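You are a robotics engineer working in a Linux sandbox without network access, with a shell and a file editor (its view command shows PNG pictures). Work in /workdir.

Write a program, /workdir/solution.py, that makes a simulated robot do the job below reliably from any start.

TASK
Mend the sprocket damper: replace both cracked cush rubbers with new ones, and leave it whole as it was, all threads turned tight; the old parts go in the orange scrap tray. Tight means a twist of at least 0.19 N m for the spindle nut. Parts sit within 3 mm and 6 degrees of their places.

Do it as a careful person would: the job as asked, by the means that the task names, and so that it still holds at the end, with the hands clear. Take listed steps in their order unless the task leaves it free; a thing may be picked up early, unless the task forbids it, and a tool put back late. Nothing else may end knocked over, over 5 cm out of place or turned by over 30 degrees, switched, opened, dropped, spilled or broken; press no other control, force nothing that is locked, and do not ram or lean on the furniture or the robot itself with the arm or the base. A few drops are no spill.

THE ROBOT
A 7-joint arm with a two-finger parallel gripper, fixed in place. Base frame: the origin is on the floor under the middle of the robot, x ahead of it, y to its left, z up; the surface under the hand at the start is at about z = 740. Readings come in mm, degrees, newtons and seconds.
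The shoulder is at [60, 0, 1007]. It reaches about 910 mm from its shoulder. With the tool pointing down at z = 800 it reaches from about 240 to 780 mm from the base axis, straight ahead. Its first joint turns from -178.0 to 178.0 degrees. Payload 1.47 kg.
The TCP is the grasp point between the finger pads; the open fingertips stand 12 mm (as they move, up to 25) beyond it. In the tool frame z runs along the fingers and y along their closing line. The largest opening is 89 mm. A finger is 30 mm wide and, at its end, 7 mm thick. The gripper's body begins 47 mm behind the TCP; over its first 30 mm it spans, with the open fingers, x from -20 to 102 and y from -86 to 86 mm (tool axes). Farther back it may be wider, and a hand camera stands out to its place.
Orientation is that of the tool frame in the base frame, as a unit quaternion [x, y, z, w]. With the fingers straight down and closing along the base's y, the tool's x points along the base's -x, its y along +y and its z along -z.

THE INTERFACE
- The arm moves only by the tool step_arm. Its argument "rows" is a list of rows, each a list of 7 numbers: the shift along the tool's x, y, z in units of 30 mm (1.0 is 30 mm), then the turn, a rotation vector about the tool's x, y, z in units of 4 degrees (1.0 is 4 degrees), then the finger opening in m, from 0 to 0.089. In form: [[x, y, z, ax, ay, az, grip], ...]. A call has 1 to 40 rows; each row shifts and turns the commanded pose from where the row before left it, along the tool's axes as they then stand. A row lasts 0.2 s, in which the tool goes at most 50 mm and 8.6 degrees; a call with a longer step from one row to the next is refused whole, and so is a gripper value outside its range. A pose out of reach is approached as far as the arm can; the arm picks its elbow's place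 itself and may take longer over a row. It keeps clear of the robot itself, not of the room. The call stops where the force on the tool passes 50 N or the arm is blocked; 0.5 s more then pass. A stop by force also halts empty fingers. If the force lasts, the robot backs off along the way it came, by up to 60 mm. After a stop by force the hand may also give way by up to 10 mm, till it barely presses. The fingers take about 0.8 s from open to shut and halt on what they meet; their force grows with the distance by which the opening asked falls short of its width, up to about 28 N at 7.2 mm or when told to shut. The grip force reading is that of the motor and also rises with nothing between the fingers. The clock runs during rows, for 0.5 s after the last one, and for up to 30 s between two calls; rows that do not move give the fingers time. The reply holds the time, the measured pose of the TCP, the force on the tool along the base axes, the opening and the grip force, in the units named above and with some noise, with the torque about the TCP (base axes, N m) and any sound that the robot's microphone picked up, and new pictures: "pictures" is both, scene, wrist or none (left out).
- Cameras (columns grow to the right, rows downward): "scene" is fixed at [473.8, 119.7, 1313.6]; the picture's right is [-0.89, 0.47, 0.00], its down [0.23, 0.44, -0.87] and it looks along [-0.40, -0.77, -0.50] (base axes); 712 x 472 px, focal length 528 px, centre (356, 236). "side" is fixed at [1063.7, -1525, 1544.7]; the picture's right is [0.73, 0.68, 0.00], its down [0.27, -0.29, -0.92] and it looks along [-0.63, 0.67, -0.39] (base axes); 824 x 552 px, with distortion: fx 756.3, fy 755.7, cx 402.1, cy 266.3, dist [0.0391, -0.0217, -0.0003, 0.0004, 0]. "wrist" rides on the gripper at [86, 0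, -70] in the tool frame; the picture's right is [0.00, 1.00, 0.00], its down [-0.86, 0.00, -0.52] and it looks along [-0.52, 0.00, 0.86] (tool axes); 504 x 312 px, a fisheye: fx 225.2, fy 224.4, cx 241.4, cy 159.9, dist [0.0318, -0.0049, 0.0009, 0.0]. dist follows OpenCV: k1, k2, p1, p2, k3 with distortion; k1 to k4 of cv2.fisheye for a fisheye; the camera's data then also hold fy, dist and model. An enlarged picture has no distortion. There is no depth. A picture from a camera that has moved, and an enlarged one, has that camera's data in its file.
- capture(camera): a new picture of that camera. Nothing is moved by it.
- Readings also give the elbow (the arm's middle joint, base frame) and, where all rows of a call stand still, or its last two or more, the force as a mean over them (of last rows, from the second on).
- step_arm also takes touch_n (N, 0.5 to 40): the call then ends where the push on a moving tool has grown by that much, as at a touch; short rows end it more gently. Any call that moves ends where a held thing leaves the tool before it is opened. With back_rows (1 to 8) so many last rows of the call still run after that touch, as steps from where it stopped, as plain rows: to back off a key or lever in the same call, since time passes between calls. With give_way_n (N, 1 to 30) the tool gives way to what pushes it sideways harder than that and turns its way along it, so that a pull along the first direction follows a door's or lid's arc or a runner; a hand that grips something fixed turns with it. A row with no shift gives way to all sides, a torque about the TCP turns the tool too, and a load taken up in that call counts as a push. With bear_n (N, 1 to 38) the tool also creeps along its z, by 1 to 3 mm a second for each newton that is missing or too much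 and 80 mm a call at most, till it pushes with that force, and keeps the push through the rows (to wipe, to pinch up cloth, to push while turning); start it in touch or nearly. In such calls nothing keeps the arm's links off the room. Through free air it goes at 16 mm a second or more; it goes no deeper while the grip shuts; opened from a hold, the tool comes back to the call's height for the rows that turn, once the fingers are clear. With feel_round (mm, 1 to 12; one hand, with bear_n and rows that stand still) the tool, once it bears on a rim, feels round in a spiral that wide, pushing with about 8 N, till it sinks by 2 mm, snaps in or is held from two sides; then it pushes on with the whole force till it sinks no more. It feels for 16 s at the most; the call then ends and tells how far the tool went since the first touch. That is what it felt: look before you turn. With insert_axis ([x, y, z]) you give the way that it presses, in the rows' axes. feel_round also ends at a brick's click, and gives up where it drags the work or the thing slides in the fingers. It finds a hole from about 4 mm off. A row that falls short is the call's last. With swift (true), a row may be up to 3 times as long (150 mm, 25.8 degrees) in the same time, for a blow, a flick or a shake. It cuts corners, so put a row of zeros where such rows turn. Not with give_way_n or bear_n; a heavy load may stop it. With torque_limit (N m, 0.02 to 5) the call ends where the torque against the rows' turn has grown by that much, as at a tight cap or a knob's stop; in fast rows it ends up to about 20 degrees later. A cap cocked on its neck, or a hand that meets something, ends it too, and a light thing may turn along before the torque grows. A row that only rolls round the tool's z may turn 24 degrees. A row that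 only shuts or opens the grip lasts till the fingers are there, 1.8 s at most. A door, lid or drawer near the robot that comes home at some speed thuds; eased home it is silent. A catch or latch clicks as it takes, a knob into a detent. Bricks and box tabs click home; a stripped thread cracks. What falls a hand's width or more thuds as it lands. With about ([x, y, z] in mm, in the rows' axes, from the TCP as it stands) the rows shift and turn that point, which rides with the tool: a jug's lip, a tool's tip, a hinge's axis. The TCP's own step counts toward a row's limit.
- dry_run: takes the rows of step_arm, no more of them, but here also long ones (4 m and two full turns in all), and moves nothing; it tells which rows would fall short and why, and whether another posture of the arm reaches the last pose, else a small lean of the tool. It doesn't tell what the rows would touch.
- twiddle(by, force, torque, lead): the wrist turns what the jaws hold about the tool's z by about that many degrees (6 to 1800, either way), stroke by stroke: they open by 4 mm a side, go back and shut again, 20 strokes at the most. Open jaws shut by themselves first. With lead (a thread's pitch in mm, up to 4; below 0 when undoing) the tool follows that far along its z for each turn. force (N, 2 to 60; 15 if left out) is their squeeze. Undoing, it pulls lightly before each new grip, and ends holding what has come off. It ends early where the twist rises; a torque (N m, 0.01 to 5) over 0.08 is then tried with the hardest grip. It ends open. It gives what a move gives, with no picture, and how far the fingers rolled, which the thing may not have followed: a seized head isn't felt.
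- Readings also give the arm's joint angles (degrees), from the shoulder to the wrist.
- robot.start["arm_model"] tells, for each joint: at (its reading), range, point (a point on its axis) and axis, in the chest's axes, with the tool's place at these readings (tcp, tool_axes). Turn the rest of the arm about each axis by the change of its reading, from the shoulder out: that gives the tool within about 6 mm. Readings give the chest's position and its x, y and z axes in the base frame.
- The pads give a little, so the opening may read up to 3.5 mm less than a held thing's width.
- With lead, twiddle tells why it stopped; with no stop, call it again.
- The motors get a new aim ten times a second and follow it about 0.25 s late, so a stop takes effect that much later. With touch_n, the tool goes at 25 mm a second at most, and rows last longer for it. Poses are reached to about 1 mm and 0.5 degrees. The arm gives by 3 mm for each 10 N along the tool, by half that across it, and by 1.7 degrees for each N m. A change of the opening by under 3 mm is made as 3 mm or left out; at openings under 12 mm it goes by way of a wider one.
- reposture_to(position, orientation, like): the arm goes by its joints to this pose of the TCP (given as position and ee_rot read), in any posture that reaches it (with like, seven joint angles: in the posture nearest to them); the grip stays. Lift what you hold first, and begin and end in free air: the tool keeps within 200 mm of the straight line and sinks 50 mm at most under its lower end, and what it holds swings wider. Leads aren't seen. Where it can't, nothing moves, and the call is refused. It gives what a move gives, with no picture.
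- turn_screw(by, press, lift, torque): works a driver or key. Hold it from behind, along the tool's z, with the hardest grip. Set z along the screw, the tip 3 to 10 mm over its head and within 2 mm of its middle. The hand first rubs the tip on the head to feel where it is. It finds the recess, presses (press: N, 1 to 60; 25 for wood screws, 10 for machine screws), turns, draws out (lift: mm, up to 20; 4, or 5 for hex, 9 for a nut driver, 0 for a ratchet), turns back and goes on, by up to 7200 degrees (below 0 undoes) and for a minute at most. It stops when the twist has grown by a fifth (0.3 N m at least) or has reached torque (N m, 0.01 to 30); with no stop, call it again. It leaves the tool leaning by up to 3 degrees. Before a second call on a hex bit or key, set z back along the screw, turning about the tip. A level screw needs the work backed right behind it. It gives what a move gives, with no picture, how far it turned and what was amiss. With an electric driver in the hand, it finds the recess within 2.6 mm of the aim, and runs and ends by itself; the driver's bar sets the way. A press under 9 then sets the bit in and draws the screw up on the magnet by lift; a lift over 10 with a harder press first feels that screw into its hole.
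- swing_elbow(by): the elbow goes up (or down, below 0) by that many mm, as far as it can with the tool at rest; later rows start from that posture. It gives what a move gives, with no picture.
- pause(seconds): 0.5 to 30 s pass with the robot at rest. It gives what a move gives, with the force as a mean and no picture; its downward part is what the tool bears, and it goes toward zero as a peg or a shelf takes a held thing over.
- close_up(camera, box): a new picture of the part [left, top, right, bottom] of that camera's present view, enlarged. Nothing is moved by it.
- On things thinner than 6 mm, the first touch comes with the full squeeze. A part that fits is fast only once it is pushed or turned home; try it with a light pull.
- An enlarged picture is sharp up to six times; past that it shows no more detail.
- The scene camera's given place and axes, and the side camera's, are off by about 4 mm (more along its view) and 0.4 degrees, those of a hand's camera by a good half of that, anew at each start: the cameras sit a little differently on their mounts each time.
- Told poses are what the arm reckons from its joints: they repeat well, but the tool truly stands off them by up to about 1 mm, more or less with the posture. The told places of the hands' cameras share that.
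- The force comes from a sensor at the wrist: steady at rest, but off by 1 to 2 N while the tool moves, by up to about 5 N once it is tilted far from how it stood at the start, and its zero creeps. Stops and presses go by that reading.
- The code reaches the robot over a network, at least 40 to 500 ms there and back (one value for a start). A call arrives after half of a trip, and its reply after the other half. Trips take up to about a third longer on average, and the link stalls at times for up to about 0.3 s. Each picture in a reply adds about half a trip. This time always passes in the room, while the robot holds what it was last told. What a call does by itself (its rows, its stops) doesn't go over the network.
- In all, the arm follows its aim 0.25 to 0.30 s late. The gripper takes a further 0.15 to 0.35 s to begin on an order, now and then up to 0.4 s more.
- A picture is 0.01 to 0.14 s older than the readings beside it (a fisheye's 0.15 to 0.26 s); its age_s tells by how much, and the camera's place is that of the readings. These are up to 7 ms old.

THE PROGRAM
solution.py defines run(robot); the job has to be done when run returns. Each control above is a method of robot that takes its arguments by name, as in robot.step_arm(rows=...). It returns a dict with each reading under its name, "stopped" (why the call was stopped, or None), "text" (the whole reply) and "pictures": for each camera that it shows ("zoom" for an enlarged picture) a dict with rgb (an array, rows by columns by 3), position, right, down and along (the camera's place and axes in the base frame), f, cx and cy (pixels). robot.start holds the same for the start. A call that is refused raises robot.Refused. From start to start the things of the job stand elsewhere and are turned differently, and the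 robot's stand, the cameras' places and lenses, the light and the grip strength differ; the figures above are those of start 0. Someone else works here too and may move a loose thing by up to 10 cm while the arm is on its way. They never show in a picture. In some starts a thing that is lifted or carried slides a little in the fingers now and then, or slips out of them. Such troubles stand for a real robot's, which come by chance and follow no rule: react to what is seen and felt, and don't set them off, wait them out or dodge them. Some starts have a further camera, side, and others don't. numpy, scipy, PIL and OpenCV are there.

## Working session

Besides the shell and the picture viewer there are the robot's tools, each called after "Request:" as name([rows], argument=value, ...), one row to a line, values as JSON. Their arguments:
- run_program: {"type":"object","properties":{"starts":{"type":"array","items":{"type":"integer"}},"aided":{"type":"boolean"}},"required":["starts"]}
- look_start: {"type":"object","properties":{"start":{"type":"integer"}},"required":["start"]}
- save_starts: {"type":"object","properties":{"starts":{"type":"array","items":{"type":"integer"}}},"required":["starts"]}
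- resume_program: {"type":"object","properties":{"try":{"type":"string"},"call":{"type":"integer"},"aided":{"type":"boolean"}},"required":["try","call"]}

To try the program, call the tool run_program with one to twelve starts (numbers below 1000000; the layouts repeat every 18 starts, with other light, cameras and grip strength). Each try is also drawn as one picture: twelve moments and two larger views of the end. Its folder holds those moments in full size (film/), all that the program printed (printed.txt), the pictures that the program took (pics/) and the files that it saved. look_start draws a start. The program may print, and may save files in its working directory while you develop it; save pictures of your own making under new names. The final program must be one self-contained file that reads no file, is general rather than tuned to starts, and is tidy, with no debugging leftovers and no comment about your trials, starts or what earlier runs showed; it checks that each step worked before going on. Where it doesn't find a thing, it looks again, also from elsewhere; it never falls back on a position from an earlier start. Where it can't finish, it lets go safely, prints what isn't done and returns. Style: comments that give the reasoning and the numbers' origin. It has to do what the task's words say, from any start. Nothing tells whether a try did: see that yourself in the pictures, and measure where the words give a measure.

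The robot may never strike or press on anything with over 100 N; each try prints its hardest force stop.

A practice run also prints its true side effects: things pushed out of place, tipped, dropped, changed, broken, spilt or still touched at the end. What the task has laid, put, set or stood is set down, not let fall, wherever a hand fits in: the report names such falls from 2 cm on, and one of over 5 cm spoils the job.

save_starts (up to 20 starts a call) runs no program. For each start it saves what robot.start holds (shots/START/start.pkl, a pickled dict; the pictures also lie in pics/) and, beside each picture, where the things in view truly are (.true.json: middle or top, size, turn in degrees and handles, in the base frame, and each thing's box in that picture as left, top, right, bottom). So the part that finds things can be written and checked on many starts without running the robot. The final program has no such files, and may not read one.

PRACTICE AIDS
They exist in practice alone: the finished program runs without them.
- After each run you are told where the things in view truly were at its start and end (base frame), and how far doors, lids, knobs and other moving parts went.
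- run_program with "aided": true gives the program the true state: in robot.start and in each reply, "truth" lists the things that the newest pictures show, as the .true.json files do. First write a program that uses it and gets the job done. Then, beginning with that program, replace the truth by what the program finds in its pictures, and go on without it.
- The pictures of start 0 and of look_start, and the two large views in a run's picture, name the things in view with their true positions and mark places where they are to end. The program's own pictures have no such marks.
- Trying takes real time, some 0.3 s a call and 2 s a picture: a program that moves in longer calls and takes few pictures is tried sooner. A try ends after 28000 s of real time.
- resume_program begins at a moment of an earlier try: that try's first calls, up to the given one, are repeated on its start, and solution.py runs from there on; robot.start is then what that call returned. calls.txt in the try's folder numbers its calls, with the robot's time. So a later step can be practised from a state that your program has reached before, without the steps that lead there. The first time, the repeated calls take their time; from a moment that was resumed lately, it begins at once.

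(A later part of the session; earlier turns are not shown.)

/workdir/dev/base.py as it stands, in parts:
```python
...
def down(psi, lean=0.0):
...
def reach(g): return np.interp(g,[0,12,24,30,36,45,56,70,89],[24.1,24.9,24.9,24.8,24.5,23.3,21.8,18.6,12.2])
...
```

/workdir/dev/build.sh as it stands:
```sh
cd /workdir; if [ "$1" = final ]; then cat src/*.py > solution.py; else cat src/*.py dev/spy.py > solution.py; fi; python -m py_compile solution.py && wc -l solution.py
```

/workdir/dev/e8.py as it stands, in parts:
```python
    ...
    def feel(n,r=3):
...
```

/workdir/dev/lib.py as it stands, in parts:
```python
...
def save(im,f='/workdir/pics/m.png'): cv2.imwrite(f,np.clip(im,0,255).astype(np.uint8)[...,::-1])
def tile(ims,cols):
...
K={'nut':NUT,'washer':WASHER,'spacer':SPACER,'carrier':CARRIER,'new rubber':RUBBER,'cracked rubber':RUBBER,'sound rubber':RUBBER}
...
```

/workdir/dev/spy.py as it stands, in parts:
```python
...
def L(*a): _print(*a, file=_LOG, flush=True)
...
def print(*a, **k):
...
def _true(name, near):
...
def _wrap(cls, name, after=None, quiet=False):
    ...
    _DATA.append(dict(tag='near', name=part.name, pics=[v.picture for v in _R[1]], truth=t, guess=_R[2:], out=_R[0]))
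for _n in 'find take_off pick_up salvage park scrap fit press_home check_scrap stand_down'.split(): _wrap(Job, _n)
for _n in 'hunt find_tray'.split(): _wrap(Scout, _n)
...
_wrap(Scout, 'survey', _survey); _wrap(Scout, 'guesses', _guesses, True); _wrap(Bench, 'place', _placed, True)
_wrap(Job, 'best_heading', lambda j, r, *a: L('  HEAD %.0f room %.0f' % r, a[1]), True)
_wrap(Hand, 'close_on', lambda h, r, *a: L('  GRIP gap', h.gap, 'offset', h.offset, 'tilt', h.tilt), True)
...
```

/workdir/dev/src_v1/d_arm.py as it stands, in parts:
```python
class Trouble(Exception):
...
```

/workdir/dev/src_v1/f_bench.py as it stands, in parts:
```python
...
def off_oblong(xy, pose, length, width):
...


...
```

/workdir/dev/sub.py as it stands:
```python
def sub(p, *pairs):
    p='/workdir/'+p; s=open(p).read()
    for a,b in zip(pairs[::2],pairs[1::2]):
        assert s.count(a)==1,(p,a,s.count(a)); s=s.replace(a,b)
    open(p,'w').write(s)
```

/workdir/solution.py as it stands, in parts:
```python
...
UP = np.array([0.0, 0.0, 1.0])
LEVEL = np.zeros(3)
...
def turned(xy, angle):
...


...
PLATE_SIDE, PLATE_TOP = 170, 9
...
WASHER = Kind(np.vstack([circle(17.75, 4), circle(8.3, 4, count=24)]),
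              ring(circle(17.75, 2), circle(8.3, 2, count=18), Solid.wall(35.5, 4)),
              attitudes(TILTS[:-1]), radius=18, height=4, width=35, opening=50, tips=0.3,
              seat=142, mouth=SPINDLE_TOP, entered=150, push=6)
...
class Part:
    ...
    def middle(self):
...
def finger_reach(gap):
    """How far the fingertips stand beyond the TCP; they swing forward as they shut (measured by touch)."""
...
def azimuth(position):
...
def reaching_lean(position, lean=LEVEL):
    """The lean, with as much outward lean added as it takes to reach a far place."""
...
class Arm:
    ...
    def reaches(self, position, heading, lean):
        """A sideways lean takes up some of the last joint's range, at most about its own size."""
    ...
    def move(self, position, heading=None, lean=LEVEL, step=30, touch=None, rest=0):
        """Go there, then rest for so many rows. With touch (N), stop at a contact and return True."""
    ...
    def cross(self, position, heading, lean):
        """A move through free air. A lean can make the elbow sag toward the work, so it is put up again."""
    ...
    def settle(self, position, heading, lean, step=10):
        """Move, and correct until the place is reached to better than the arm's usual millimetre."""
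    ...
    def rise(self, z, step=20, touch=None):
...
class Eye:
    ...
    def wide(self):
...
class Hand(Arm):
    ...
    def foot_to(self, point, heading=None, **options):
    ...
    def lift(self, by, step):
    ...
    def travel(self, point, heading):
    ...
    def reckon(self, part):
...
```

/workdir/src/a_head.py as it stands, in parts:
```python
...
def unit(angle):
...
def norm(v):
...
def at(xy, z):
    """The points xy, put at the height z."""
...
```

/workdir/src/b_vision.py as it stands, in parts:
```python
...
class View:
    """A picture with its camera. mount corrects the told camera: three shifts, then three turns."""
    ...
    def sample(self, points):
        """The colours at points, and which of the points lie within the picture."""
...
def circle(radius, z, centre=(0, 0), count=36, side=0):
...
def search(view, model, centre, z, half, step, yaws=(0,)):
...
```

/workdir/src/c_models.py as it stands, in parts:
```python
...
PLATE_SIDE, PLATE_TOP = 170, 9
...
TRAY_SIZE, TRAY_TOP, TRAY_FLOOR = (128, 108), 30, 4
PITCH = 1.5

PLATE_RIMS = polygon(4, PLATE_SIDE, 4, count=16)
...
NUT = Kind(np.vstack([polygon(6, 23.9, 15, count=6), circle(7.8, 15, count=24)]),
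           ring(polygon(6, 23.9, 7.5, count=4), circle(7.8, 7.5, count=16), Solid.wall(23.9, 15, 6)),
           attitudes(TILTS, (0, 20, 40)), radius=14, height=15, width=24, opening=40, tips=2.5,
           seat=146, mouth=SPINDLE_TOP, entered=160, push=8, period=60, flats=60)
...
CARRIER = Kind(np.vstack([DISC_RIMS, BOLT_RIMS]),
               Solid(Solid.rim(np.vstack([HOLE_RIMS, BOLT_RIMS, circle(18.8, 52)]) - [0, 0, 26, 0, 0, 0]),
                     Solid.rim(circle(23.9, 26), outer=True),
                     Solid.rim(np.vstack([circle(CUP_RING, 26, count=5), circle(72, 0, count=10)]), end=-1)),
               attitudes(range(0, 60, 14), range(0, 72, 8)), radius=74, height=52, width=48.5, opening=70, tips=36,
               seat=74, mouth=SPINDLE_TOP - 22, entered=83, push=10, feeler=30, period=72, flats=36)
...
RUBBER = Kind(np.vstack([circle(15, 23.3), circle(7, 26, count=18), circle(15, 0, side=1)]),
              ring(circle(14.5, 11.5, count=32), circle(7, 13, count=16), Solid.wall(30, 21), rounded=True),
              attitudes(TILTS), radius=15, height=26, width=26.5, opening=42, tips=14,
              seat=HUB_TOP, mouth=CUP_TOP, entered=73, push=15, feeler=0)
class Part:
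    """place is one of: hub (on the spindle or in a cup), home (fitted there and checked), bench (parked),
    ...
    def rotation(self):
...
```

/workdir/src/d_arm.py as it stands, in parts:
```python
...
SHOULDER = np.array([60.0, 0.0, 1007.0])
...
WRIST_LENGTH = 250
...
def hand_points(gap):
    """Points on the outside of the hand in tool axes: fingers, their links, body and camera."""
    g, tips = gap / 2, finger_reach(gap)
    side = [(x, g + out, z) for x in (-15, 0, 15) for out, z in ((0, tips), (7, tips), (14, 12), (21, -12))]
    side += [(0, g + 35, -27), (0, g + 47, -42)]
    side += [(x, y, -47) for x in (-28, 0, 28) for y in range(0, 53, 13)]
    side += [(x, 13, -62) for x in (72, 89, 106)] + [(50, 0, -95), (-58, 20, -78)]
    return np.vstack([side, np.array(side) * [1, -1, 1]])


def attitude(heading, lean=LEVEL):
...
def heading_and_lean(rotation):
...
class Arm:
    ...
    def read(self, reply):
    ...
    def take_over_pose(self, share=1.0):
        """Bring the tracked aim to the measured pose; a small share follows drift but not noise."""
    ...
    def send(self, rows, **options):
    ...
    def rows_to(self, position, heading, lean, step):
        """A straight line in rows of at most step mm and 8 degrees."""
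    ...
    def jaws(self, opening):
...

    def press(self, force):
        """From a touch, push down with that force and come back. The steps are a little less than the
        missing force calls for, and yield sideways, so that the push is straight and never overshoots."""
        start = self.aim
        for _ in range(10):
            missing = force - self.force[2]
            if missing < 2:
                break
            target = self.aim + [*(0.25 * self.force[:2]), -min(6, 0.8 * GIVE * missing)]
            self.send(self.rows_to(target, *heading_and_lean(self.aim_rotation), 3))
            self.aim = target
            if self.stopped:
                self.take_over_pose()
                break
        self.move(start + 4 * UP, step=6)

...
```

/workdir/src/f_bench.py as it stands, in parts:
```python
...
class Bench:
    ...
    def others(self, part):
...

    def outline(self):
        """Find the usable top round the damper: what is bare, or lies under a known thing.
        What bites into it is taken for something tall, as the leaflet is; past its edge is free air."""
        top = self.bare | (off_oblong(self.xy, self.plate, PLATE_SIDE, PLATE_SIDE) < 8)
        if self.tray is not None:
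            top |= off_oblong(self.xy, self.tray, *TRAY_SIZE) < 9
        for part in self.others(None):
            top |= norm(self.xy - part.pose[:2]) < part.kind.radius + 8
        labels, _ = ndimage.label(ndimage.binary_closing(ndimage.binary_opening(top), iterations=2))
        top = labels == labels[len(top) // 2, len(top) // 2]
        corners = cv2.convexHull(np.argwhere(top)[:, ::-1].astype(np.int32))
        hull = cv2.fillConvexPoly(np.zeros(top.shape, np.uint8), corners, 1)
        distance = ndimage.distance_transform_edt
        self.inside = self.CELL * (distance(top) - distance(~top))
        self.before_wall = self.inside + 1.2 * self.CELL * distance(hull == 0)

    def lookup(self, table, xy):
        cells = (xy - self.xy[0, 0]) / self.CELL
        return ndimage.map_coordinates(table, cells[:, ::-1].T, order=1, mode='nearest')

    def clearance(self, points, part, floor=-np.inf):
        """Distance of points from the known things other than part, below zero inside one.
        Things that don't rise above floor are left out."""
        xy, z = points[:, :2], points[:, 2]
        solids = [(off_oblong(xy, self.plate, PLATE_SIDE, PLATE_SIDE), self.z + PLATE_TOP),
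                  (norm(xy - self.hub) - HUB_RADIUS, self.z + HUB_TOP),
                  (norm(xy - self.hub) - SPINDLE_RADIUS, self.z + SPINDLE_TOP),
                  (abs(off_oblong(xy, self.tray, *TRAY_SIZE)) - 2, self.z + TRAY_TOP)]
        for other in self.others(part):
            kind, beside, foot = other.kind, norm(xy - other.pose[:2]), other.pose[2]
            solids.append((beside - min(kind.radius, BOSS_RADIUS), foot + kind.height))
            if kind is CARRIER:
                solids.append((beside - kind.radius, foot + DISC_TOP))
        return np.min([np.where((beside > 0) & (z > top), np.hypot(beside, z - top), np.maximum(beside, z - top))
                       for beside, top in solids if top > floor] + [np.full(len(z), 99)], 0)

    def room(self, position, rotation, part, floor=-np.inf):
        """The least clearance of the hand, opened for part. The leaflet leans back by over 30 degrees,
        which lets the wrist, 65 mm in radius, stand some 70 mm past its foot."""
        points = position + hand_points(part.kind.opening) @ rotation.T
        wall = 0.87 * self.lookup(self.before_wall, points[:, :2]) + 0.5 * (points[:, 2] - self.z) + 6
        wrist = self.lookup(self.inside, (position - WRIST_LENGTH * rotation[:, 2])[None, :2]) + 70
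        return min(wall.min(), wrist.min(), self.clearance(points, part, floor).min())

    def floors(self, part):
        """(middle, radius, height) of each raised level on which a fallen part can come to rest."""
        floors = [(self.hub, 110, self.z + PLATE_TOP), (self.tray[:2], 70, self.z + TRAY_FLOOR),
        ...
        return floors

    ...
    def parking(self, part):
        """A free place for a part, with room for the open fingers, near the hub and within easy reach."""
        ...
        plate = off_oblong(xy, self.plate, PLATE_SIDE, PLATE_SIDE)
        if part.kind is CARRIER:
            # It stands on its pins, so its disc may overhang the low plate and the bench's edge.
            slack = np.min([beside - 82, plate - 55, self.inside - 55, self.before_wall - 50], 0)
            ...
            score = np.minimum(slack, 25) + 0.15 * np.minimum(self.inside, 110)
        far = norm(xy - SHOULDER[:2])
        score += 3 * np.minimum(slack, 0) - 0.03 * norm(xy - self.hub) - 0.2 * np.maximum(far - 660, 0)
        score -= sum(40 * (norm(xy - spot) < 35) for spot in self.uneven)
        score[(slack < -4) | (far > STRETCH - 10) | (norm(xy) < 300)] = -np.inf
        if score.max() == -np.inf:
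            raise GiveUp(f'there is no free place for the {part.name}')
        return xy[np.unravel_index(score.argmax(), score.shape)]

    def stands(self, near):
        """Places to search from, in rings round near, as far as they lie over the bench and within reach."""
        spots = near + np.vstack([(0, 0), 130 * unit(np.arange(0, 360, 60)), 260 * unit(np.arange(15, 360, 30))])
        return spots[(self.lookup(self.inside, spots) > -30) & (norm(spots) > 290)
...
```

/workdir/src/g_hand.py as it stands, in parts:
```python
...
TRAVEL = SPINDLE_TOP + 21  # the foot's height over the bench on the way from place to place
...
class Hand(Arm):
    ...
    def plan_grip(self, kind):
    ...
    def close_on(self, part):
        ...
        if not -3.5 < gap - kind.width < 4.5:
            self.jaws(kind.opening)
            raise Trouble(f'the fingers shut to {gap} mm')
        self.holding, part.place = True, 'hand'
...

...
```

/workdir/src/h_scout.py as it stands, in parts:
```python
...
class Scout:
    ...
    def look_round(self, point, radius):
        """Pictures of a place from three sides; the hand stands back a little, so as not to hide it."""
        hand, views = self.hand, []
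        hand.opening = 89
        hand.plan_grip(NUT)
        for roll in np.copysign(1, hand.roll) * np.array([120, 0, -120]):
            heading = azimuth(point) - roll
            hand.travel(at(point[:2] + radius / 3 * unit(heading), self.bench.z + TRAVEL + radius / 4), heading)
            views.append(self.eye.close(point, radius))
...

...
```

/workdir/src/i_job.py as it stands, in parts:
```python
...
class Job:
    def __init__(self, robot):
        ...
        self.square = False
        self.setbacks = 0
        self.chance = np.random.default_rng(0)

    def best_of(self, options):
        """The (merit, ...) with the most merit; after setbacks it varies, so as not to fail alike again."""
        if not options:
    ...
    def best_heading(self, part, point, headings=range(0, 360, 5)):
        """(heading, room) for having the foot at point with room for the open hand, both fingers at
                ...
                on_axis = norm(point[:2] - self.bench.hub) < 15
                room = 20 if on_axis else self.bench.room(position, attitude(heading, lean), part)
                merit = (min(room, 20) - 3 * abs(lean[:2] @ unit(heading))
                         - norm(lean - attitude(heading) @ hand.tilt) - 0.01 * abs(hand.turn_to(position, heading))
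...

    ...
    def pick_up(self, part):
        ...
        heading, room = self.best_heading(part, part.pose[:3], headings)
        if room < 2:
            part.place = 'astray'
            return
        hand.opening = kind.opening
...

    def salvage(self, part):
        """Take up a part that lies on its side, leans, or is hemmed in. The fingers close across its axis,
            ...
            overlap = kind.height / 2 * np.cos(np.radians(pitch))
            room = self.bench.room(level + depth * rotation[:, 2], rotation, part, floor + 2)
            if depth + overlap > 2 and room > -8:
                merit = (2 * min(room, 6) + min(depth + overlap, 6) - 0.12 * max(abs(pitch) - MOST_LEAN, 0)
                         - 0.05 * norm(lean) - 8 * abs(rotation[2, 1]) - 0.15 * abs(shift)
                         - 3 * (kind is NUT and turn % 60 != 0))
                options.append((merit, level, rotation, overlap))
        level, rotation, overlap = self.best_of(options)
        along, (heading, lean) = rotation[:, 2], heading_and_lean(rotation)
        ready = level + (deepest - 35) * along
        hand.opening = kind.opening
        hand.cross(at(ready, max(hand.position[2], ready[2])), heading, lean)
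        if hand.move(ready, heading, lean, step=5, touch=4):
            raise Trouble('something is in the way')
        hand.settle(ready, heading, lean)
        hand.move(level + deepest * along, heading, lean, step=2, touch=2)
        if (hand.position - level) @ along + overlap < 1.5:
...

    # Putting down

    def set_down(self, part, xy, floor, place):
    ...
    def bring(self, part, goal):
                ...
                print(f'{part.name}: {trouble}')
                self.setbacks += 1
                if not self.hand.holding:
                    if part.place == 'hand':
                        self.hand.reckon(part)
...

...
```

View /workdir/runs/034_start2/film.png

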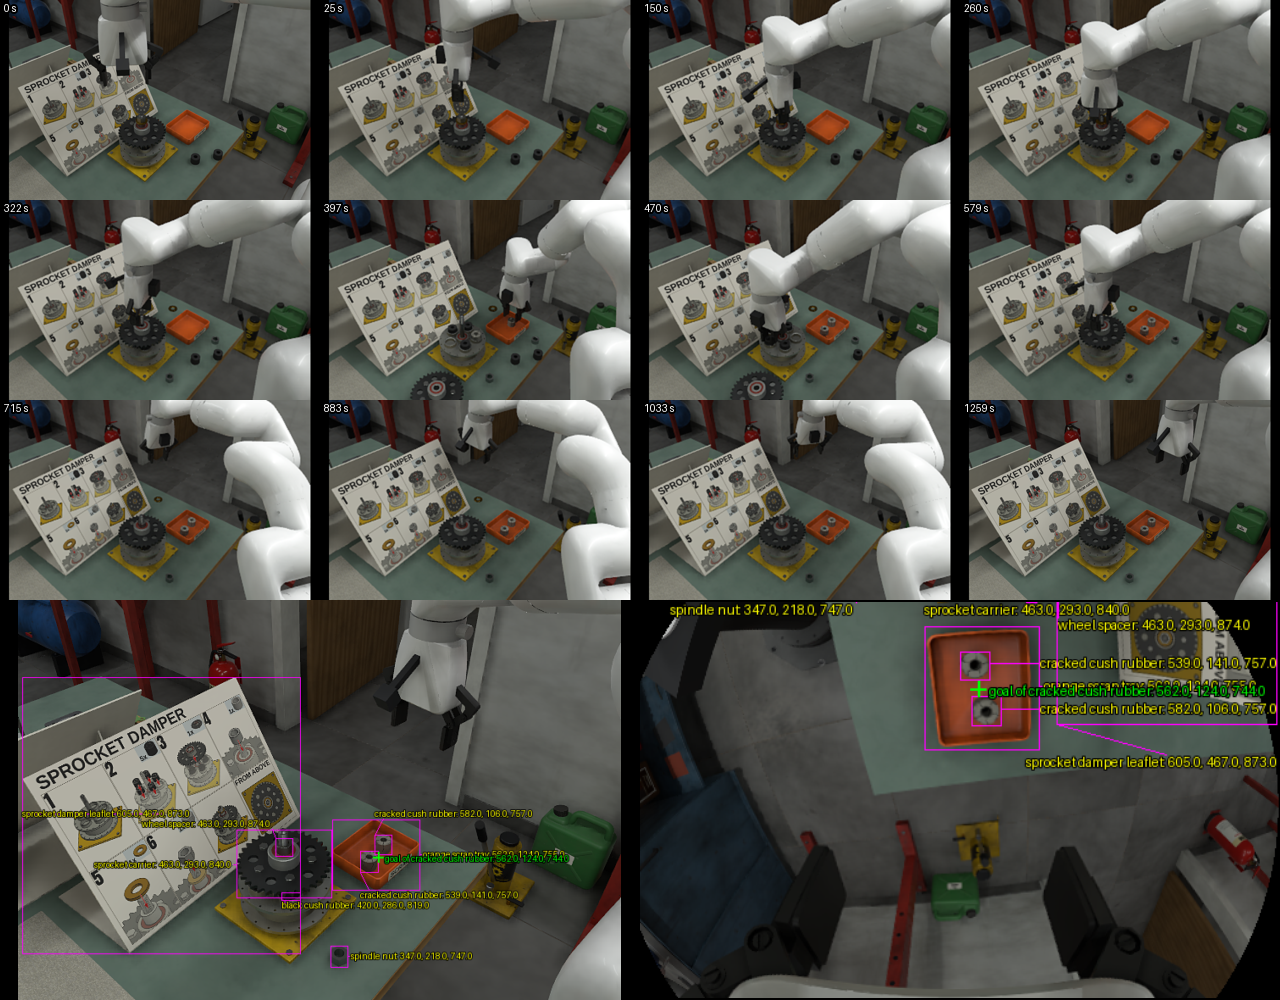

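```bash
cd /workdir && ls dev; python - <<'EOF'
import json
for t in json.load(open('shots/2/pics/000_scene.true.json')) if isinstance(json.load(open('shots/2/pics/000_scene.true.json')),list) else json.load(open('shots/2/pics/000_scene.true.json'))['things']:
    if 'leaflet' in t['name']: print(t)
print(open('runs/033_start110/pics/000_wrist.json').read()[:600])
EOF
ls runs/033_start110/pics/*wrist.png | head
```

```text
base.py
build.sh
cam.py
drop.py
e1.py
e10.py
e11.py
e12.py
e13.py
e2.py
e3.py
e4.py
e5.py
e6.py
e7.py
e8.py
e9.py
flip.py
g1.py
g2.py
g3.py
g4.py
g5.py
g6.py
g7.py
g8.py
h1.py
h2.py
h3.py
h4.py
lib.py
meas.py
mont.py
pr.sh
show.sh
spy.py
src_v1
sub.py
survey.py
{'name': 'sprocket damper leaflet', 'centre': [598.0, 443.0, 873.0], 'size': [420.0, 193.0, 265.0], 'yaw': -47.0, 'tilt': 0, 'foot_top_z': [740.0, 1005.0], 'box': [20, 124, 352, 417]}
{"position": [309.5, 359.6, 1124.7], "right": [0.0014, 1.0, 0.0016], "down": [0.8562, -0.002, 0.5167], "along": [0.5167, 0.0006, -0.8562], "f": 225.2, "cx": 241.4, "cy": 159.9, "fy": 224.4, "dist": [0.0318, -0.0049, 0.0009, 0.0], "model": "fisheye", "age_s": 0.187}
runs/033_start110/pics/000_wrist.png
runs/033_start110/pics/011_wrist.png
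runs/033_start110/pics/016_wrist.png
runs/033_start110/pics/020_wrist.png
runs/033_start110/pics/025_wrist.png
runs/033_start110/pics/133_wrist.png
runs/033_start110/pics/153_wrist.png
runs/033_start110/pics/328_wrist.png
```

```bash
cd /workdir && cp -r src dev/src_v2 && cat > /tmp/e.py <<'EOF'
import sys; sys.path.insert(0,'dev')
from sub import sub
s=open('src/f_bench.py').read()
a=s.index("    def outline"); b=s.index("    def clearance")
s=s[:a]+'''    def outline(self):
        """Find the usable top round the damper: what is bare, or lies under a known thing.
        The leaflet stands behind the plate, on the side where that top ends first."""
        top = self.bare | (off_oblong(self.xy, self.plate, PLATE_SIDE, PLATE_SIDE) < 8)
        if self.tray is not None:
            top |= off_oblong(self.xy, self.tray, *TRAY_SIZE) < 9
        for part in self.others(None):
            top |= norm(self.xy - part.pose[:2]) < part.kind.radius + 8
        labels, _ = ndimage.label(ndimage.binary_closing(ndimage.binary_opening(top), iterations=2))
        top = labels == labels[len(top) // 2, len(top) // 2]
        self.back = min(unit(self.plate[3] + 90.0 * np.arange(4)),
                        key=lambda way: top[norm(self.xy - self.hub - 200 * way) < 80].mean())
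        before = top | ((self.xy - self.hub) @ self.back < 90)
        distance = ndimage.distance_transform_edt
        self.inside, self.before_leaflet = (self.CELL * (distance(a) - distance(~a)) for a in (top, before))

    def lookup(self, table, xy):
        cells = (xy - self.xy[0, 0]) / self.CELL
        return ndimage.map_coordinates(table, cells[:, ::-1].T, order=1, mode='nearest')

    def off_leaflet(self, points):
        """Distance of points from the leaflet. Taken down along its slope, they can be looked up in the map."""
        height = points[:, 2] - self.z
        feet = points[:, :2] - np.outer(np.minimum(height, LEAFLET_TOP) * LEAFLET_DEPTH / LEAFLET_TOP, self.back)
        return np.maximum(0.8 * self.lookup(self.before_leaflet, feet) + 4, height - LEAFLET_TOP)

'''+s[b:]
a=s.index("    def room"); b=s.index("    def floors")
s=s[:a]+'''    def room(self, position, rotation, gap, part, floor=-np.inf):
        """The least clearance of the hand from everything but part."""
        points = position + hand_points(gap) @ rotation.T
        return min(self.off_leaflet(points).min(), self.clearance(points, part, floor).min())

'''+s[b:]
a=s.index("        if part.kind is CARRIER:\n            # It stands on its pins"); b=s.index("        score -= sum(40")
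s=s[:a]+'''        far = norm(xy - SHOULDER[:2])
        if part.kind is CARRIER:
            # It stands on its pins, so its disc may overhang the low plate and the bench's edge.
            slack = np.min([beside - 82, plate - 55, self.inside - 55, self.before_leaflet - 65], 0)
            score = np.minimum(slack, 30) - 0.2 * np.maximum(far - 660, 0)
        else:
            slack = np.min([beside - 30, plate - 25, self.inside - 28], 0)
            score = (np.minimum(slack, 20) + 0.15 * np.minimum(self.inside, 90) - 0.15 * np.maximum(far - 600, 0)
                     + 0.2 * np.minimum(self.before_leaflet, 130))
        score += 3 * np.minimum(slack, 0) - 0.03 * norm(xy - self.hub)
'''+s[b:]
s=s.replace('''    def stands(self''','''    def way_out(self, part, floor):
        """The best place to which a part can be slid in a straight line: open, and within easy reach."""
        spots = part.pose[:2] + np.multiply.outer(np.arange(0, 81, 10), unit(np.arange(0, 360, 15))).reshape(-1, 2)
        free = np.minimum(self.clearance(at(spots, floor + 1), part, floor + 2), self.lookup(self.inside, spots))
        least = np.minimum.accumulate(free.reshape(9, -1)).ravel()
        score = (np.minimum(free, 50) + 0.3 * np.minimum(self.lookup(self.before_leaflet, spots), 100)
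                 - np.maximum(norm(spots - SHOULDER[:2]) - 680, 0) - 0.05 * norm(spots - spots[0]))
        score[(least < min(free[0], part.kind.radius) - 3) | (norm(spots - spots[0]) == 0)] = -np.inf
        return spots[score.argmax()]

    def stands(self''')
open('src/f_bench.py','w').write(s)
sub('src/c_models.py','''PITCH = 1.5
''','''LEAFLET_DEPTH, LEAFLET_TOP = 193, 265
PITCH = 1.5
''')
sub('src/d_arm.py','''fingers, their links, body and camera."""''','''fingers, their links, body, camera and wrist."""''',
'''(-58, 20, -78)]
''','''(-58, 20, -78)]
    side += [(*radius * unit(a), z) for radius, z in ((50, -150), (65, -WRIST_LENGTH)) for a in range(0, 181, 45)]
''',
'''    def press(self, force):''','''    def wipe(self, shift, push):
        """From a touch, move along the level while bearing down."""
        self.send(self.rows_to(self.aim + at(shift, 0), *heading_and_lean(self.aim_rotation), 3), bear_n=push)
        self.take_over_pose()

    def press(self, force):''')
sub('src/g_hand.py','''            self.jaws(kind.opening)
            raise Trouble(f'the fingers shut''','''            # Fingers that have met may be resting on the part, and would drag it along by opening.
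            if gap > 3:
                self.jaws(kind.opening)
            raise Trouble(f'the fingers shut''')
sub('src/h_scout.py','''        hand, views = self.hand, []
        hand.opening = 89
        hand.plan_grip(NUT)
''','''        hand, bench, views = self.hand, self.bench, []
        hand.opening = 89
        hand.plan_grip(NUT)
        z = bench.z + TRAVEL + radius / 4
        if bench.off_leaflet(at(point, z + 50)[None]) < radius / 3 + 75:
            z = bench.z + LEAFLET_TOP + 10
''','''self.bench.z + TRAVEL + radius / 4), heading)''','''z), heading)''')
sub('src/i_job.py','''                room = 20 if on_axis else self.bench.room(position, attitude(heading, lean), part)
''','''                room = 20 if on_axis else self.bench.room(position, attitude(heading, lean), part.kind.opening, part)
''',
'''rotation, part, floor + 2)''','''rotation, kind.opening, part, floor + 2)''')
EOF
python /tmp/e.py
cat > dev/maps.py <<'EOF'
exec(open('/workdir/dev/lib.py').read())
import re
def load(run):
    line=[l for l in open(f'/workdir/runs/{run}/log.txt') if 'SURVEY' in l][0]
    nums=[float(x) for x in re.findall(r'-?\d+\.\d*',line)]
    z,mount,hub,tray,sp=nums[0],np.array(nums[1:7]),np.array(nums[7:9]),np.array(nums[9:13]),np.array(nums[13:17]).reshape(2,2)
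    views=[]
    for f in sorted(glob.glob(f'/workdir/runs/{run}/pics/*_wrist.png'))[1:5]:
        p=json.load(open(f[:-3]+'json')); p['rgb']=cv2.imread(f)[...,::-1]; views.append(View(p,mount))
    plate=max((search(v,PLATE_RIMS,hub,z,3,1,np.arange(0,90,1.5)) for v in views),key=lambda s:s[1])[0]
    b=Bench(views,plate,hub); b.tray=tray
    stack=[Part(n,K[n],[*hub,z+K[n].seat,0],'hub') for n in ('nut','washer','spacer','carrier')]
    b.parts=stack+[Part('new rubber',RUBBER,[*s,z,0],'bench') for s in sp]; b.outline()
    return b,views
def plan(b,views):
    im=np.median([v.sample(at(b.xy,b.z))[0] for v in views],0)
    im[abs(b.inside)<=4]=(255,255,0); im[abs(b.before_leaflet)<=4]=(255,0,0)
    far=norm(b.xy-SHOULDER[:2]); im[(abs(far-600)<2)|(abs(far-705)<2)]=(0,200,255)
    im=cv2.resize(im,None,fx=1.5,fy=1.5)
    for p,c in zip(b.parts,[(0,0,255),(255,160,0),(255,255,255),(0,0,0),(0,255,0),(0,255,0)]):
        cv2.circle(im,tuple(((p.pose[:2]-b.xy[0,0])/4*1.5).astype(int).tolist()),int(p.kind.radius/4*1.5),c,2)
    a=np.degrees(np.arctan2(*b.back[::-1]))
    M=cv2.getRotationMatrix2D((180,180),a+90,1); return cv2.warpAffine(im,M,(360,360))[70:260,40:340]
if __name__=='__main__':
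    ims=[]
    for s in range(100,118):
        run=sorted(glob.glob(f'/workdir/runs/03[03]_start{s}'))[-1].split('/')[-1]
        b,views=load(run)
        out=[]
        for p in b.parts[:4]:
            xy=b.parking(p); p.pose[:3]=[*xy,b.z]; p.place='bench'; out.append('%s far %.0f in %.0f leaf %.0f'%(p.name[0],norm(xy-SHOULDER[:2]),b.lookup(b.inside,xy[None])[0],b.lookup(b.before_leaflet,xy[None])[0]))
        print(s,' | '.join(out)); ims.append(plan(b,views))
    save(tile(ims,4))
EOF
python dev/maps.py
```

```text
100 n far 454 in 88 leaf 244 | w far 426 in 86 leaf 248 | s far 489 in 84 leaf 244 | c far 629 in 88 leaf 156
101 n far 415 in 84 leaf 225 | w far 368 in 64 leaf 164 | s far 470 in 140 leaf 169 | c far 595 in 60 leaf 260
102 n far 640 in 88 leaf 243 | w far 676 in 130 leaf 130 | s far 692 in 130 leaf 201 | c far 521 in 65 leaf 272
103 n far 375 in 92 leaf 244 | w far 323 in 88 leaf 232 | s far 497 in 72 leaf 264 | c far 634 in 88 leaf 165
104 n far 516 in 85 leaf 243 | w far 472 in 76 leaf 253 | s far 544 in 68 leaf 260 | c far 498 in 93 leaf 178
105 n far 596 in 84 leaf 248 | w far 548 in 64 leaf 268 | s far 603 in 36 leaf 296 | c far 417 in 80 leaf 232
106 n far 469 in 133 leaf 207 | w far 435 in 91 leaf 252 | s far 502 in 59 leaf 280 | c far 680 in 65 leaf 267
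107 n far 692 in 85 leaf 238 | w far 591 in 99 leaf 232 | s far 515 in 40 leaf 288 | c far 460 in 71 leaf 71
108 n far 427 in 84 leaf 236 | w far 392 in 48 leaf 272 | s far 538 in 100 leaf 220 | c far 663 in 64 leaf 256
109 n far 467 in 148 leaf 181 | w far 444 in 88 leaf 244 | s far 382 in 72 leaf 260 | c far 659 in 92 leaf 244
110 n far 369 in 88 leaf 234 | w far 338 in 62 leaf 263 | s far 429 in 59 leaf 257 | c far 442 in 96 leaf 173
111 n far 402 in 105 leaf 225 | w far 521 in 88 leaf 239 | s far 676 in 127 leaf 127 | c far 652 in 65 leaf 257
112 n far 481 in 91 leaf 238 | w far 524 in 85 leaf 240 | s far 612 in 105 leaf 224 | c far 468 in 93 leaf 175
113 n far 475 in 141 leaf 178 | w far 517 in 84 leaf 252 | s far 437 in 97 leaf 244 | c far 656 in 89 leaf 247
114 n far 440 in 88 leaf 244 | w far 420 in 92 leaf 236 | s far 417 in 108 leaf 224 | c far 629 in 92 leaf 160
115 n far 538 in 84 leaf 244 | w far 482 in 84 leaf 245 | s far 387 in 94 leaf 198 | c far 682 in 84 leaf 248
116 n far 543 in 88 leaf 228 | w far 448 in 124 leaf 200 | s far 380 in 108 leaf 213 | c far 682 in 88 leaf 225
117 n far 453 in 88 leaf 252 | w far 456 in 88 leaf 252 | s far 477 in 80 leaf 256 | c far 563 in 89 leaf 168
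```

View /workdir/pics/m.png

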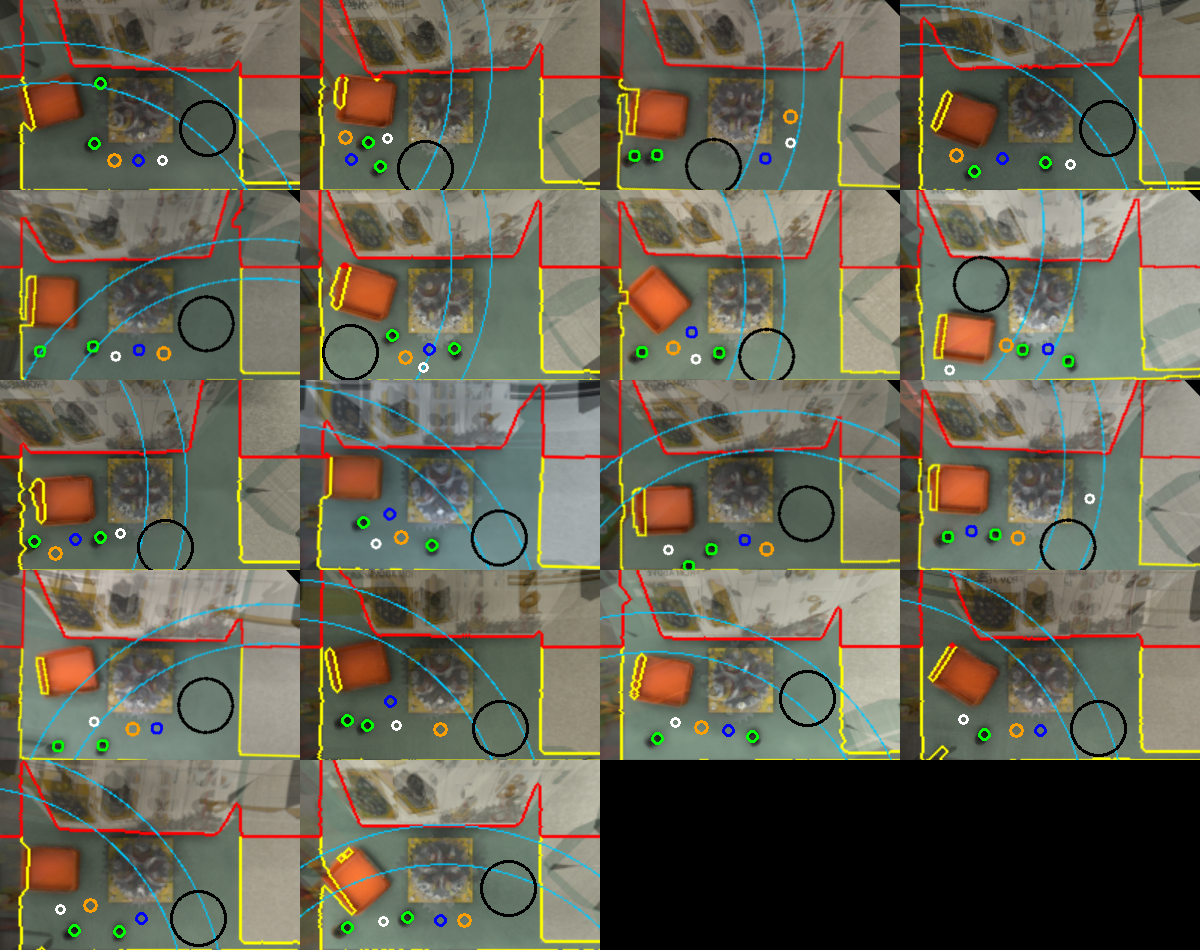

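```bash
cd /workdir && cat > /tmp/e.py <<'EOF'
import sys; sys.path.insert(0,'dev')
from sub import sub
sub('src/i_job.py',
'''        self.setbacks = 0
        self.chance''','''        # The troubles with the present part: in all, and since it was last held or slid.
        self.setbacks = self.misses = 0
        self.chance''',
'''        if room < 2:
            part.place = 'astray'
''','''        # The washer is so thin that only level fingertips catch it.
        if room < 2 or self.misses > 2 or kind is WASHER and reaching_lean(part.pose[:3] + hand.offset).any():
            part.place = 'astray'
''',
'''            if depth + overlap > 2 and room > -8:
''','''            if depth + overlap > 3 and room > -8:
''',
'''                options.append((merit, level, rotation, overlap))
        level, rotation, overlap = self.best_of(options)
''','''                options.append((merit, level, rotation, overlap, room))
        patience = max([0] + [2 if room > 0 else 1 for *_, room in options])
        if self.misses >= patience and kind is not CARRIER and floor < self.bench.z + PLATE_TOP + 4:
            return self.slide(part, floor)
        level, rotation, overlap, _ = self.best_of(options)
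''',
'''    # Putting down
''','''    def slide(self, part, floor):
        """Draw a part that the open fingers cannot get at into the open, under the shut fingertips."""
        hand, options = self.hand, []
        top = at(part.pose, 2 * part.middle[2] - floor)
        shift = at(self.bench.way_out(part, floor) - top[:2], 0)
        leans = [LEVEL] + [size * at(unit(way), 0) for size in (12, 24) for way in range(0, 360, 45)]
        for heading, lean in product(range(0, 360, 15), leans):
            rotation = attitude(heading, lean)
            start = top - finger_reach(0) * rotation[:, 2]
            if all(hand.reaches(start + share * shift, heading, lean) for share in (0, 1)):
                room = min(self.bench.room(start + share * shift, rotation, 0, part, floor + 2)
                           for share in (0, 0.5, 1))
                options.append((min(room, 10) - 0.2 * norm(lean) - 0.1 * abs(lean[:2] @ unit(heading)),
                                start, heading, lean))
        start, heading, lean = self.best_of(options)
        self.come_down(start + 20 * UP, heading, lean, 0)
        hand.move(start - 10 * UP, heading, lean, step=2, touch=2)
        if hand.position[2] > start[2] + 10:
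            raise Trouble('something is in the way')
        hand.wipe(shift, 6)
        hand.lift(20, step=5)
        part.pose[:3] += shift
        part.place, self.misses = 'lost', 0

    # Putting down
''',
'''        ready = level + (deepest - 35) * along
        hand.opening = kind.opening
        hand.cross(at(ready, max(hand.position[2], ready[2])), heading, lean)
        if hand.move(ready, heading, lean, step=5, touch=4):
            raise Trouble('something is in the way')
        hand.settle(ready, heading, lean)
''','''        self.come_down(level + (deepest - 35) * along, heading, lean, kind.opening)
''',
'''    def salvage(self, part):''','''    def come_down(self, position, heading, lean, opening):
        """Go to a cramped place from above, by feel."""
        hand = self.hand
        hand.opening = opening
        hand.cross(at(position, max(hand.position[2], position[2])), heading, lean)
        if hand.move(position, heading, lean, step=5, touch=5):
            raise Trouble('something is in the way')
        hand.settle(position, heading, lean)

    def salvage(self, part):''',
'''        self.setbacks = 0
        for _ in range(60):
            if part.place == goal:
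                return
''','''        self.setbacks = self.misses = 0
        for _ in range(60):
            if part.place == goal:
                return
            if part.place == 'hand':
                self.misses = 0
''',
'''                self.setbacks += 1
''','''                self.setbacks += 1
                self.misses += 1
''')
sub('dev/spy.py',"'find take_off","'find slide take_off","_wrap(Job, 'best_heading'","_wrap(Bench, 'way_out', lambda b, r, p, f: L('  salvage WAY OUT', p.pose[:2], '->', r), True)\n_wrap(Job, 'best_heading'")
EOF
python /tmp/e.py
cat > dev/hard.py <<'EOF'

# ---------------- dev: leave parts in hard places ----------------
PLAN = {'nut': ['behind', 'flip'], 'washer': ['far', 'wall'], 'spacer': ['corner']}
_rng = None; _left = {}; _flip = []
def _hard(j, part, how):
    h, b, rng = j.hand, j.bench, _rng
    side = turned(b.back, 90); pts = b.xy.reshape(-1, 2); far = norm(pts - SHOULDER[:2]); r = part.kind.radius
    free = b.clearance(at(pts, b.z + 1), part); inside = b.inside.ravel(); leaf = b.before_leaflet.ravel()
    tray = off_oblong(pts, b.tray, *TRAY_SIZE)
    ok = {'far': (abs(far - 740) < 15) & (free > 40) & (inside > 50) & (tray > 0),
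          'wall': (abs(free - r - 2) < 2) & (inside > r + 2) & (leaf < 50) & (far < 720) & (tray > 0),
          'behind': (abs((pts - b.hub) @ b.back - 100) < 3) & (abs((pts - b.hub) @ side) < 50),
          'corner': (abs(abs(turned(pts - b.tray[:2], -b.tray[3])) - np.array(TRAY_SIZE) / 2 + r + 6).max(1) < 3) & (far < 760),
          'flip': norm(pts - b.parking(part)) < 1}[how]
    if not ok.any(): return L('  DROP impossible', how)
    xy = pts[rng.choice(np.flatnonzero(ok))]
    if how == 'flip':
        heading = max(azimuth(xy) + np.array([-90, 90]), key=lambda a: unit(a) @ (b.hub - xy))
        h.travel(at(xy, b.z + TRAVEL), heading); lean = at(unit(heading - 90), 0) * 66
        h.move(at(xy, b.z + TRAVEL + 20) - attitude(heading, lean) @ h.offset, heading, lean)
        h.move(at(xy, b.z + 30) - attitude(heading, lean) @ h.offset, heading, lean, touch=4); _flip.append(1)
    else:
        lean = None
        for z in range(1, 190, 8):
            heading, room = j.best_heading(part, at(xy, b.z + z))
            if room > 3: break
        h.travel(at(xy, b.z + TRAVEL), heading); h.foot_to(at(xy, b.z + z + 2), step=5, touch=3)
    L('  DROP', part.name, how, h.foot)
    h.jaws(part.kind.opening); h.send([np.zeros(6)] * 5); h.reckon(part); part.place = 'lost'
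    h.rise(b.z + 230, touch=10); j.setbacks = 0
    raise Trouble('DROP')
_place = Bench.place
def _place2(b, part, middle, rotation):
    _place(b, part, middle, rotation)
    if _flip and norm(part.lean) > 80: part.lean = -part.lean
Bench.place = _place2
def _dropping(name):
    f = getattr(Job, name)
    def g(j, part):
        global _rng
        if _rng is None: _rng = np.random.default_rng(int(abs(j.bench.hub[0]) * 1000))
        todo = _left.setdefault(part.name, list(PLAN.get(part.name, [])))
        if todo and j.square and (name == 'fit' or len(todo) == len(PLAN[part.name])): _hard(j, part, todo.pop(0))
        if name == 'fit' and part.kind is NUT: j.scout.eye.wide(); L('  DROP? nut tilt', (_true('nut', j.hand.foot) or {}).get('tilt'))
        return f(j, part)
    setattr(Job, name, g)
_dropping('park'); _dropping('fit')
EOF
cat src/*.py dev/spy.py dev/hard.py > solution.py; python -m py_compile solution.py
```

```text
(no output)
```

Request:
run_program(starts=[7,12,2], aided=true)

```text
start 7: the program ran to its end; ended at 2369 s after 974 calls; force stops 0; side effects: none; picture: runs/035_start7/film.png
truly, at the start (base frame, mm): black cush rubber middle [291.0, 327.0, 753.0], turned 165.0 degrees; black cush rubber middle [399.0, 506.0, 819.0], turned -90.0 degrees; black cush rubber middle [244.0, 215.0, 753.0], turned 167.0 degrees; black cush rubber middle [449.0, 438.0, 819.0], turned -90.0 degrees; sprocket carrier middle [435.0, 480.0, 840.0], turned -90.0 degrees; wheel spacer middle [435.0, 480.0, 874.0], turned -90.0 degrees; spindle washer middle [435.0, 480.0, 884.0], turned -90.0 degrees; spindle nut middle [435.0, 480.0, 893.0], turned -90.0 degrees; cracked cush rubber middle [399.0, 454.0, 819.0], turned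 -90.0 degrees; w scrap top [448.0, 292.0, 744.0], turned 123.0 degrees
truly, at the end (base frame, mm): black cush rubber middle [449.0, 522.0, 819.0], turned 143.0 degrees; black cush rubber middle [399.0, 506.0, 819.0], turned -90.0 degrees; black cush rubber middle [400.0, 454.0, 819.0], turned 138.0 degrees; black cush rubber middle [449.0, 438.0, 819.0], turned -90.0 degrees; sprocket carrier middle [435.0, 480.0, 840.0], turned -91.0 degrees; wheel spacer middle [435.0, 480.0, 874.0], turned -112.0 degrees; spindle washer middle [435.0, 480.0, 884.0], turned 106.0 degrees; spindle nut middle [303.0, 479.0, 747.0], turned 20.0 degrees; cracked cush rubber middle [462.0, 272.0, 757.0], turned 111.0 degrees; cracked cush rubber middle [434.0, 313.0, 757.0], turned -30.0 degrees; w scrap top [448.0, 292.0, 744.0], turned 123.0 degrees; orange scrap tray middle [448.0, 292.0, 755.0], turned 123.0 degrees; sprocket damper leaflet middle [652.0, 525.0, 873.0], turned -90.0 degrees
nut: DROP
nut: the fingers did not come down beside it
nut: something is in the way
nut: the fingers did not come down beside it
washer: DROP
spacer: DROP
spacer: the fingers did not come down beside it
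spacer: the fingers shut to 0.0 mm
washer: DROP
Not done: the nut could not be brought to its place. the nut is not fitted

start 12: the program ran to its end; ended at 3027 s after 1119 calls; force stops 0; side effects: none; picture: runs/035_start12/film.png
truly, at the start (base frame, mm): black cush rubber middle [388.0, -40.0, 753.0], turned 107.0 degrees; black cush rubber middle [535.0, -322.0, 819.0], turned 135.0 degrees; black cush rubber middle [423.0, -80.0, 753.0], turned -134.0 degrees; black cush rubber middle [452.0, -309.0, 819.0], turned 135.0 degrees; sprocket carrier middle [492.0, -329.0, 840.0], turned 135.0 degrees; wheel spacer middle [492.0, -329.0, 874.0], turned 135.0 degrees; spindle washer middle [492.0, -329.0, 884.0], turned 135.0 degrees; spindle nut middle [492.0, -329.0, 893.0], turned 135.0 degrees; cracked cush rubber middle [511.0, -368.0, 819.0], turned 135.0 degrees; cracked cush rubber middle [498.0, -285.0, 819.0], turned 135.0 degrees; w scrap top [356.0, -173.0, 744.0], turned 140.0 degrees; orange scrap tray middle [356.0, -173.0, 755.0], turned 140.0 degrees
truly, at the end (base frame, mm): black cush rubber middle [512.0, -368.0, 819.0], turned 80.0 degrees; black cush rubber middle [535.0, -322.0, 819.0], turned 135.0 degrees; black cush rubber middle [499.0, -286.0, 819.0], turned -75.0 degrees; black cush rubber middle [452.0, -309.0, 819.0], turned 135.0 degrees; sprocket carrier middle [492.0, -329.0, 840.0], turned 135.0 degrees; wheel spacer middle [491.0, -329.0, 874.0], turned 92.0 degrees; spindle washer middle [492.0, -329.0, 884.0], turned 67.0 degrees; spindle nut middle [492.0, -329.0, 893.0], turned 83.0 degrees; cracked cush rubber middle [322.0, -175.0, 757.0], turned 116.0 degrees; cracked cush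 rubber middle [363.0, -207.0, 757.0], turned -25.0 degrees; w scrap top [345.0, -187.0, 744.0], turned 128.0 degrees; orange scrap tray middle [345.0, -187.0, 755.0], turned 128.0 degrees; sprocket damper leaflet middle [348.0, -488.0, 873.0], turned 135.0 degrees
nut: DROP
nut: it slipped out of the fingers
washer: it slipped out of the fingers
spacer: DROP
spacer: the fingers did not come down beside it
spacer: something is in the way
spacer: it slipped out of the fingers
spacer: the fingers did not come down beside it
new rubber: the fingers shut to 0.0 mm
washer: it slipped out of the fingers
washer: the fingers did not come down beside it
washer: the fingers did not come down beside it
washer: the fingers did not come down beside it
washer: the fingers shut to 0.0 mm
washer: the fingers did not come down beside it
washer: the fingers did not come down beside it
washer: it slipped out of the fingers
nut: DROP
Done: both rubbers are replaced, the nut is tight, and the old rubbers are in the tray.

start 2: the program ran to its end; ended at 1888 s after 720 calls; force stops 0; side effects: none; picture: runs/035_start2/film.png
truly, at the start (base frame, mm): black cush rubber middle [421.0, 49.0, 753.0], turned 73.0 degrees; black cush rubber middle [420.0, 286.0, 819.0], turned -45.0 degrees; black cush rubber middle [409.0, 126.0, 753.0], turned 167.0 degrees; black cush rubber middle [502.0, 273.0, 819.0], turned -45.0 degrees; sprocket carrier middle [463.0, 293.0, 840.0], turned -45.0 degrees; wheel spacer middle [463.0, 293.0, 874.0], turned -45.0 degrees; spindle washer middle [463.0, 293.0, 884.0], turned -45.0 degrees; spindle nut middle [463.0, 293.0, 893.0], turned -45.0 degrees; cracked cush rubber middle [456.0, 250.0, 819.0], turned -45.0 degrees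; w scrap top [562.0, 124.0, 744.0], turned -48.0 degrees; sprocket damper leaflet middle [598.0, 443.0, 873.0], turned -47.0 degrees; orange scrap tray middle [562.0, 124.0, 755.0], turned -48.0 degrees
truly, at the end (base frame, mm): black cush rubber middle [421.0, 49.0, 753.0], turned 73.0 degrees; black cush rubber middle [420.0, 286.0, 819.0], turned -45.0 degrees; black cush rubber middle [409.0, 126.0, 753.0], turned 167.0 degrees; black cush rubber middle [502.0, 273.0, 819.0], turned -45.0 degrees; sprocket carrier middle [463.0, 293.0, 840.0], turned -44.0 degrees; wheel spacer middle [463.0, 293.0, 874.0], turned -44.0 degrees; spindle washer middle [463.0, 293.0, 884.0], turned -44.0 degrees; spindle nut middle [515.0, 373.0, 752.0], turned 96.0 degrees; cracked cush rubber middle [456.0, 250.0, 819.0], turned -45.0 degrees; w scrap top [562.0, 124.0, 744.0], turned -48.0 degrees; sprocket damper leaflet middle [600.0, 446.0, 873.0], turned -47.0 degrees; orange scrap tray middle [562.0, 124.0, 755.0], turned -48.0 degrees; engine leaflet middle [648.0, 718.0, 873.0], turned 135.0 degrees
nut: DROP
nut: something is in the way
nut: something is in the way
nut: something is in the way
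nut: something is in the way
nut: something is in the way
nut: something is in the way
nut: something is in the way
nut: something is in the way
nut: something is in the way
nut: something is in the way
nut: something is in the way
nut: something is in the way
Not done: the nut could not be brought to its place. the new rubber is not fitted; the new rubber is not fitted; the carrier is not fitted; the spacer is not fitted; the washer is not fitted; the nut is not fitted
```

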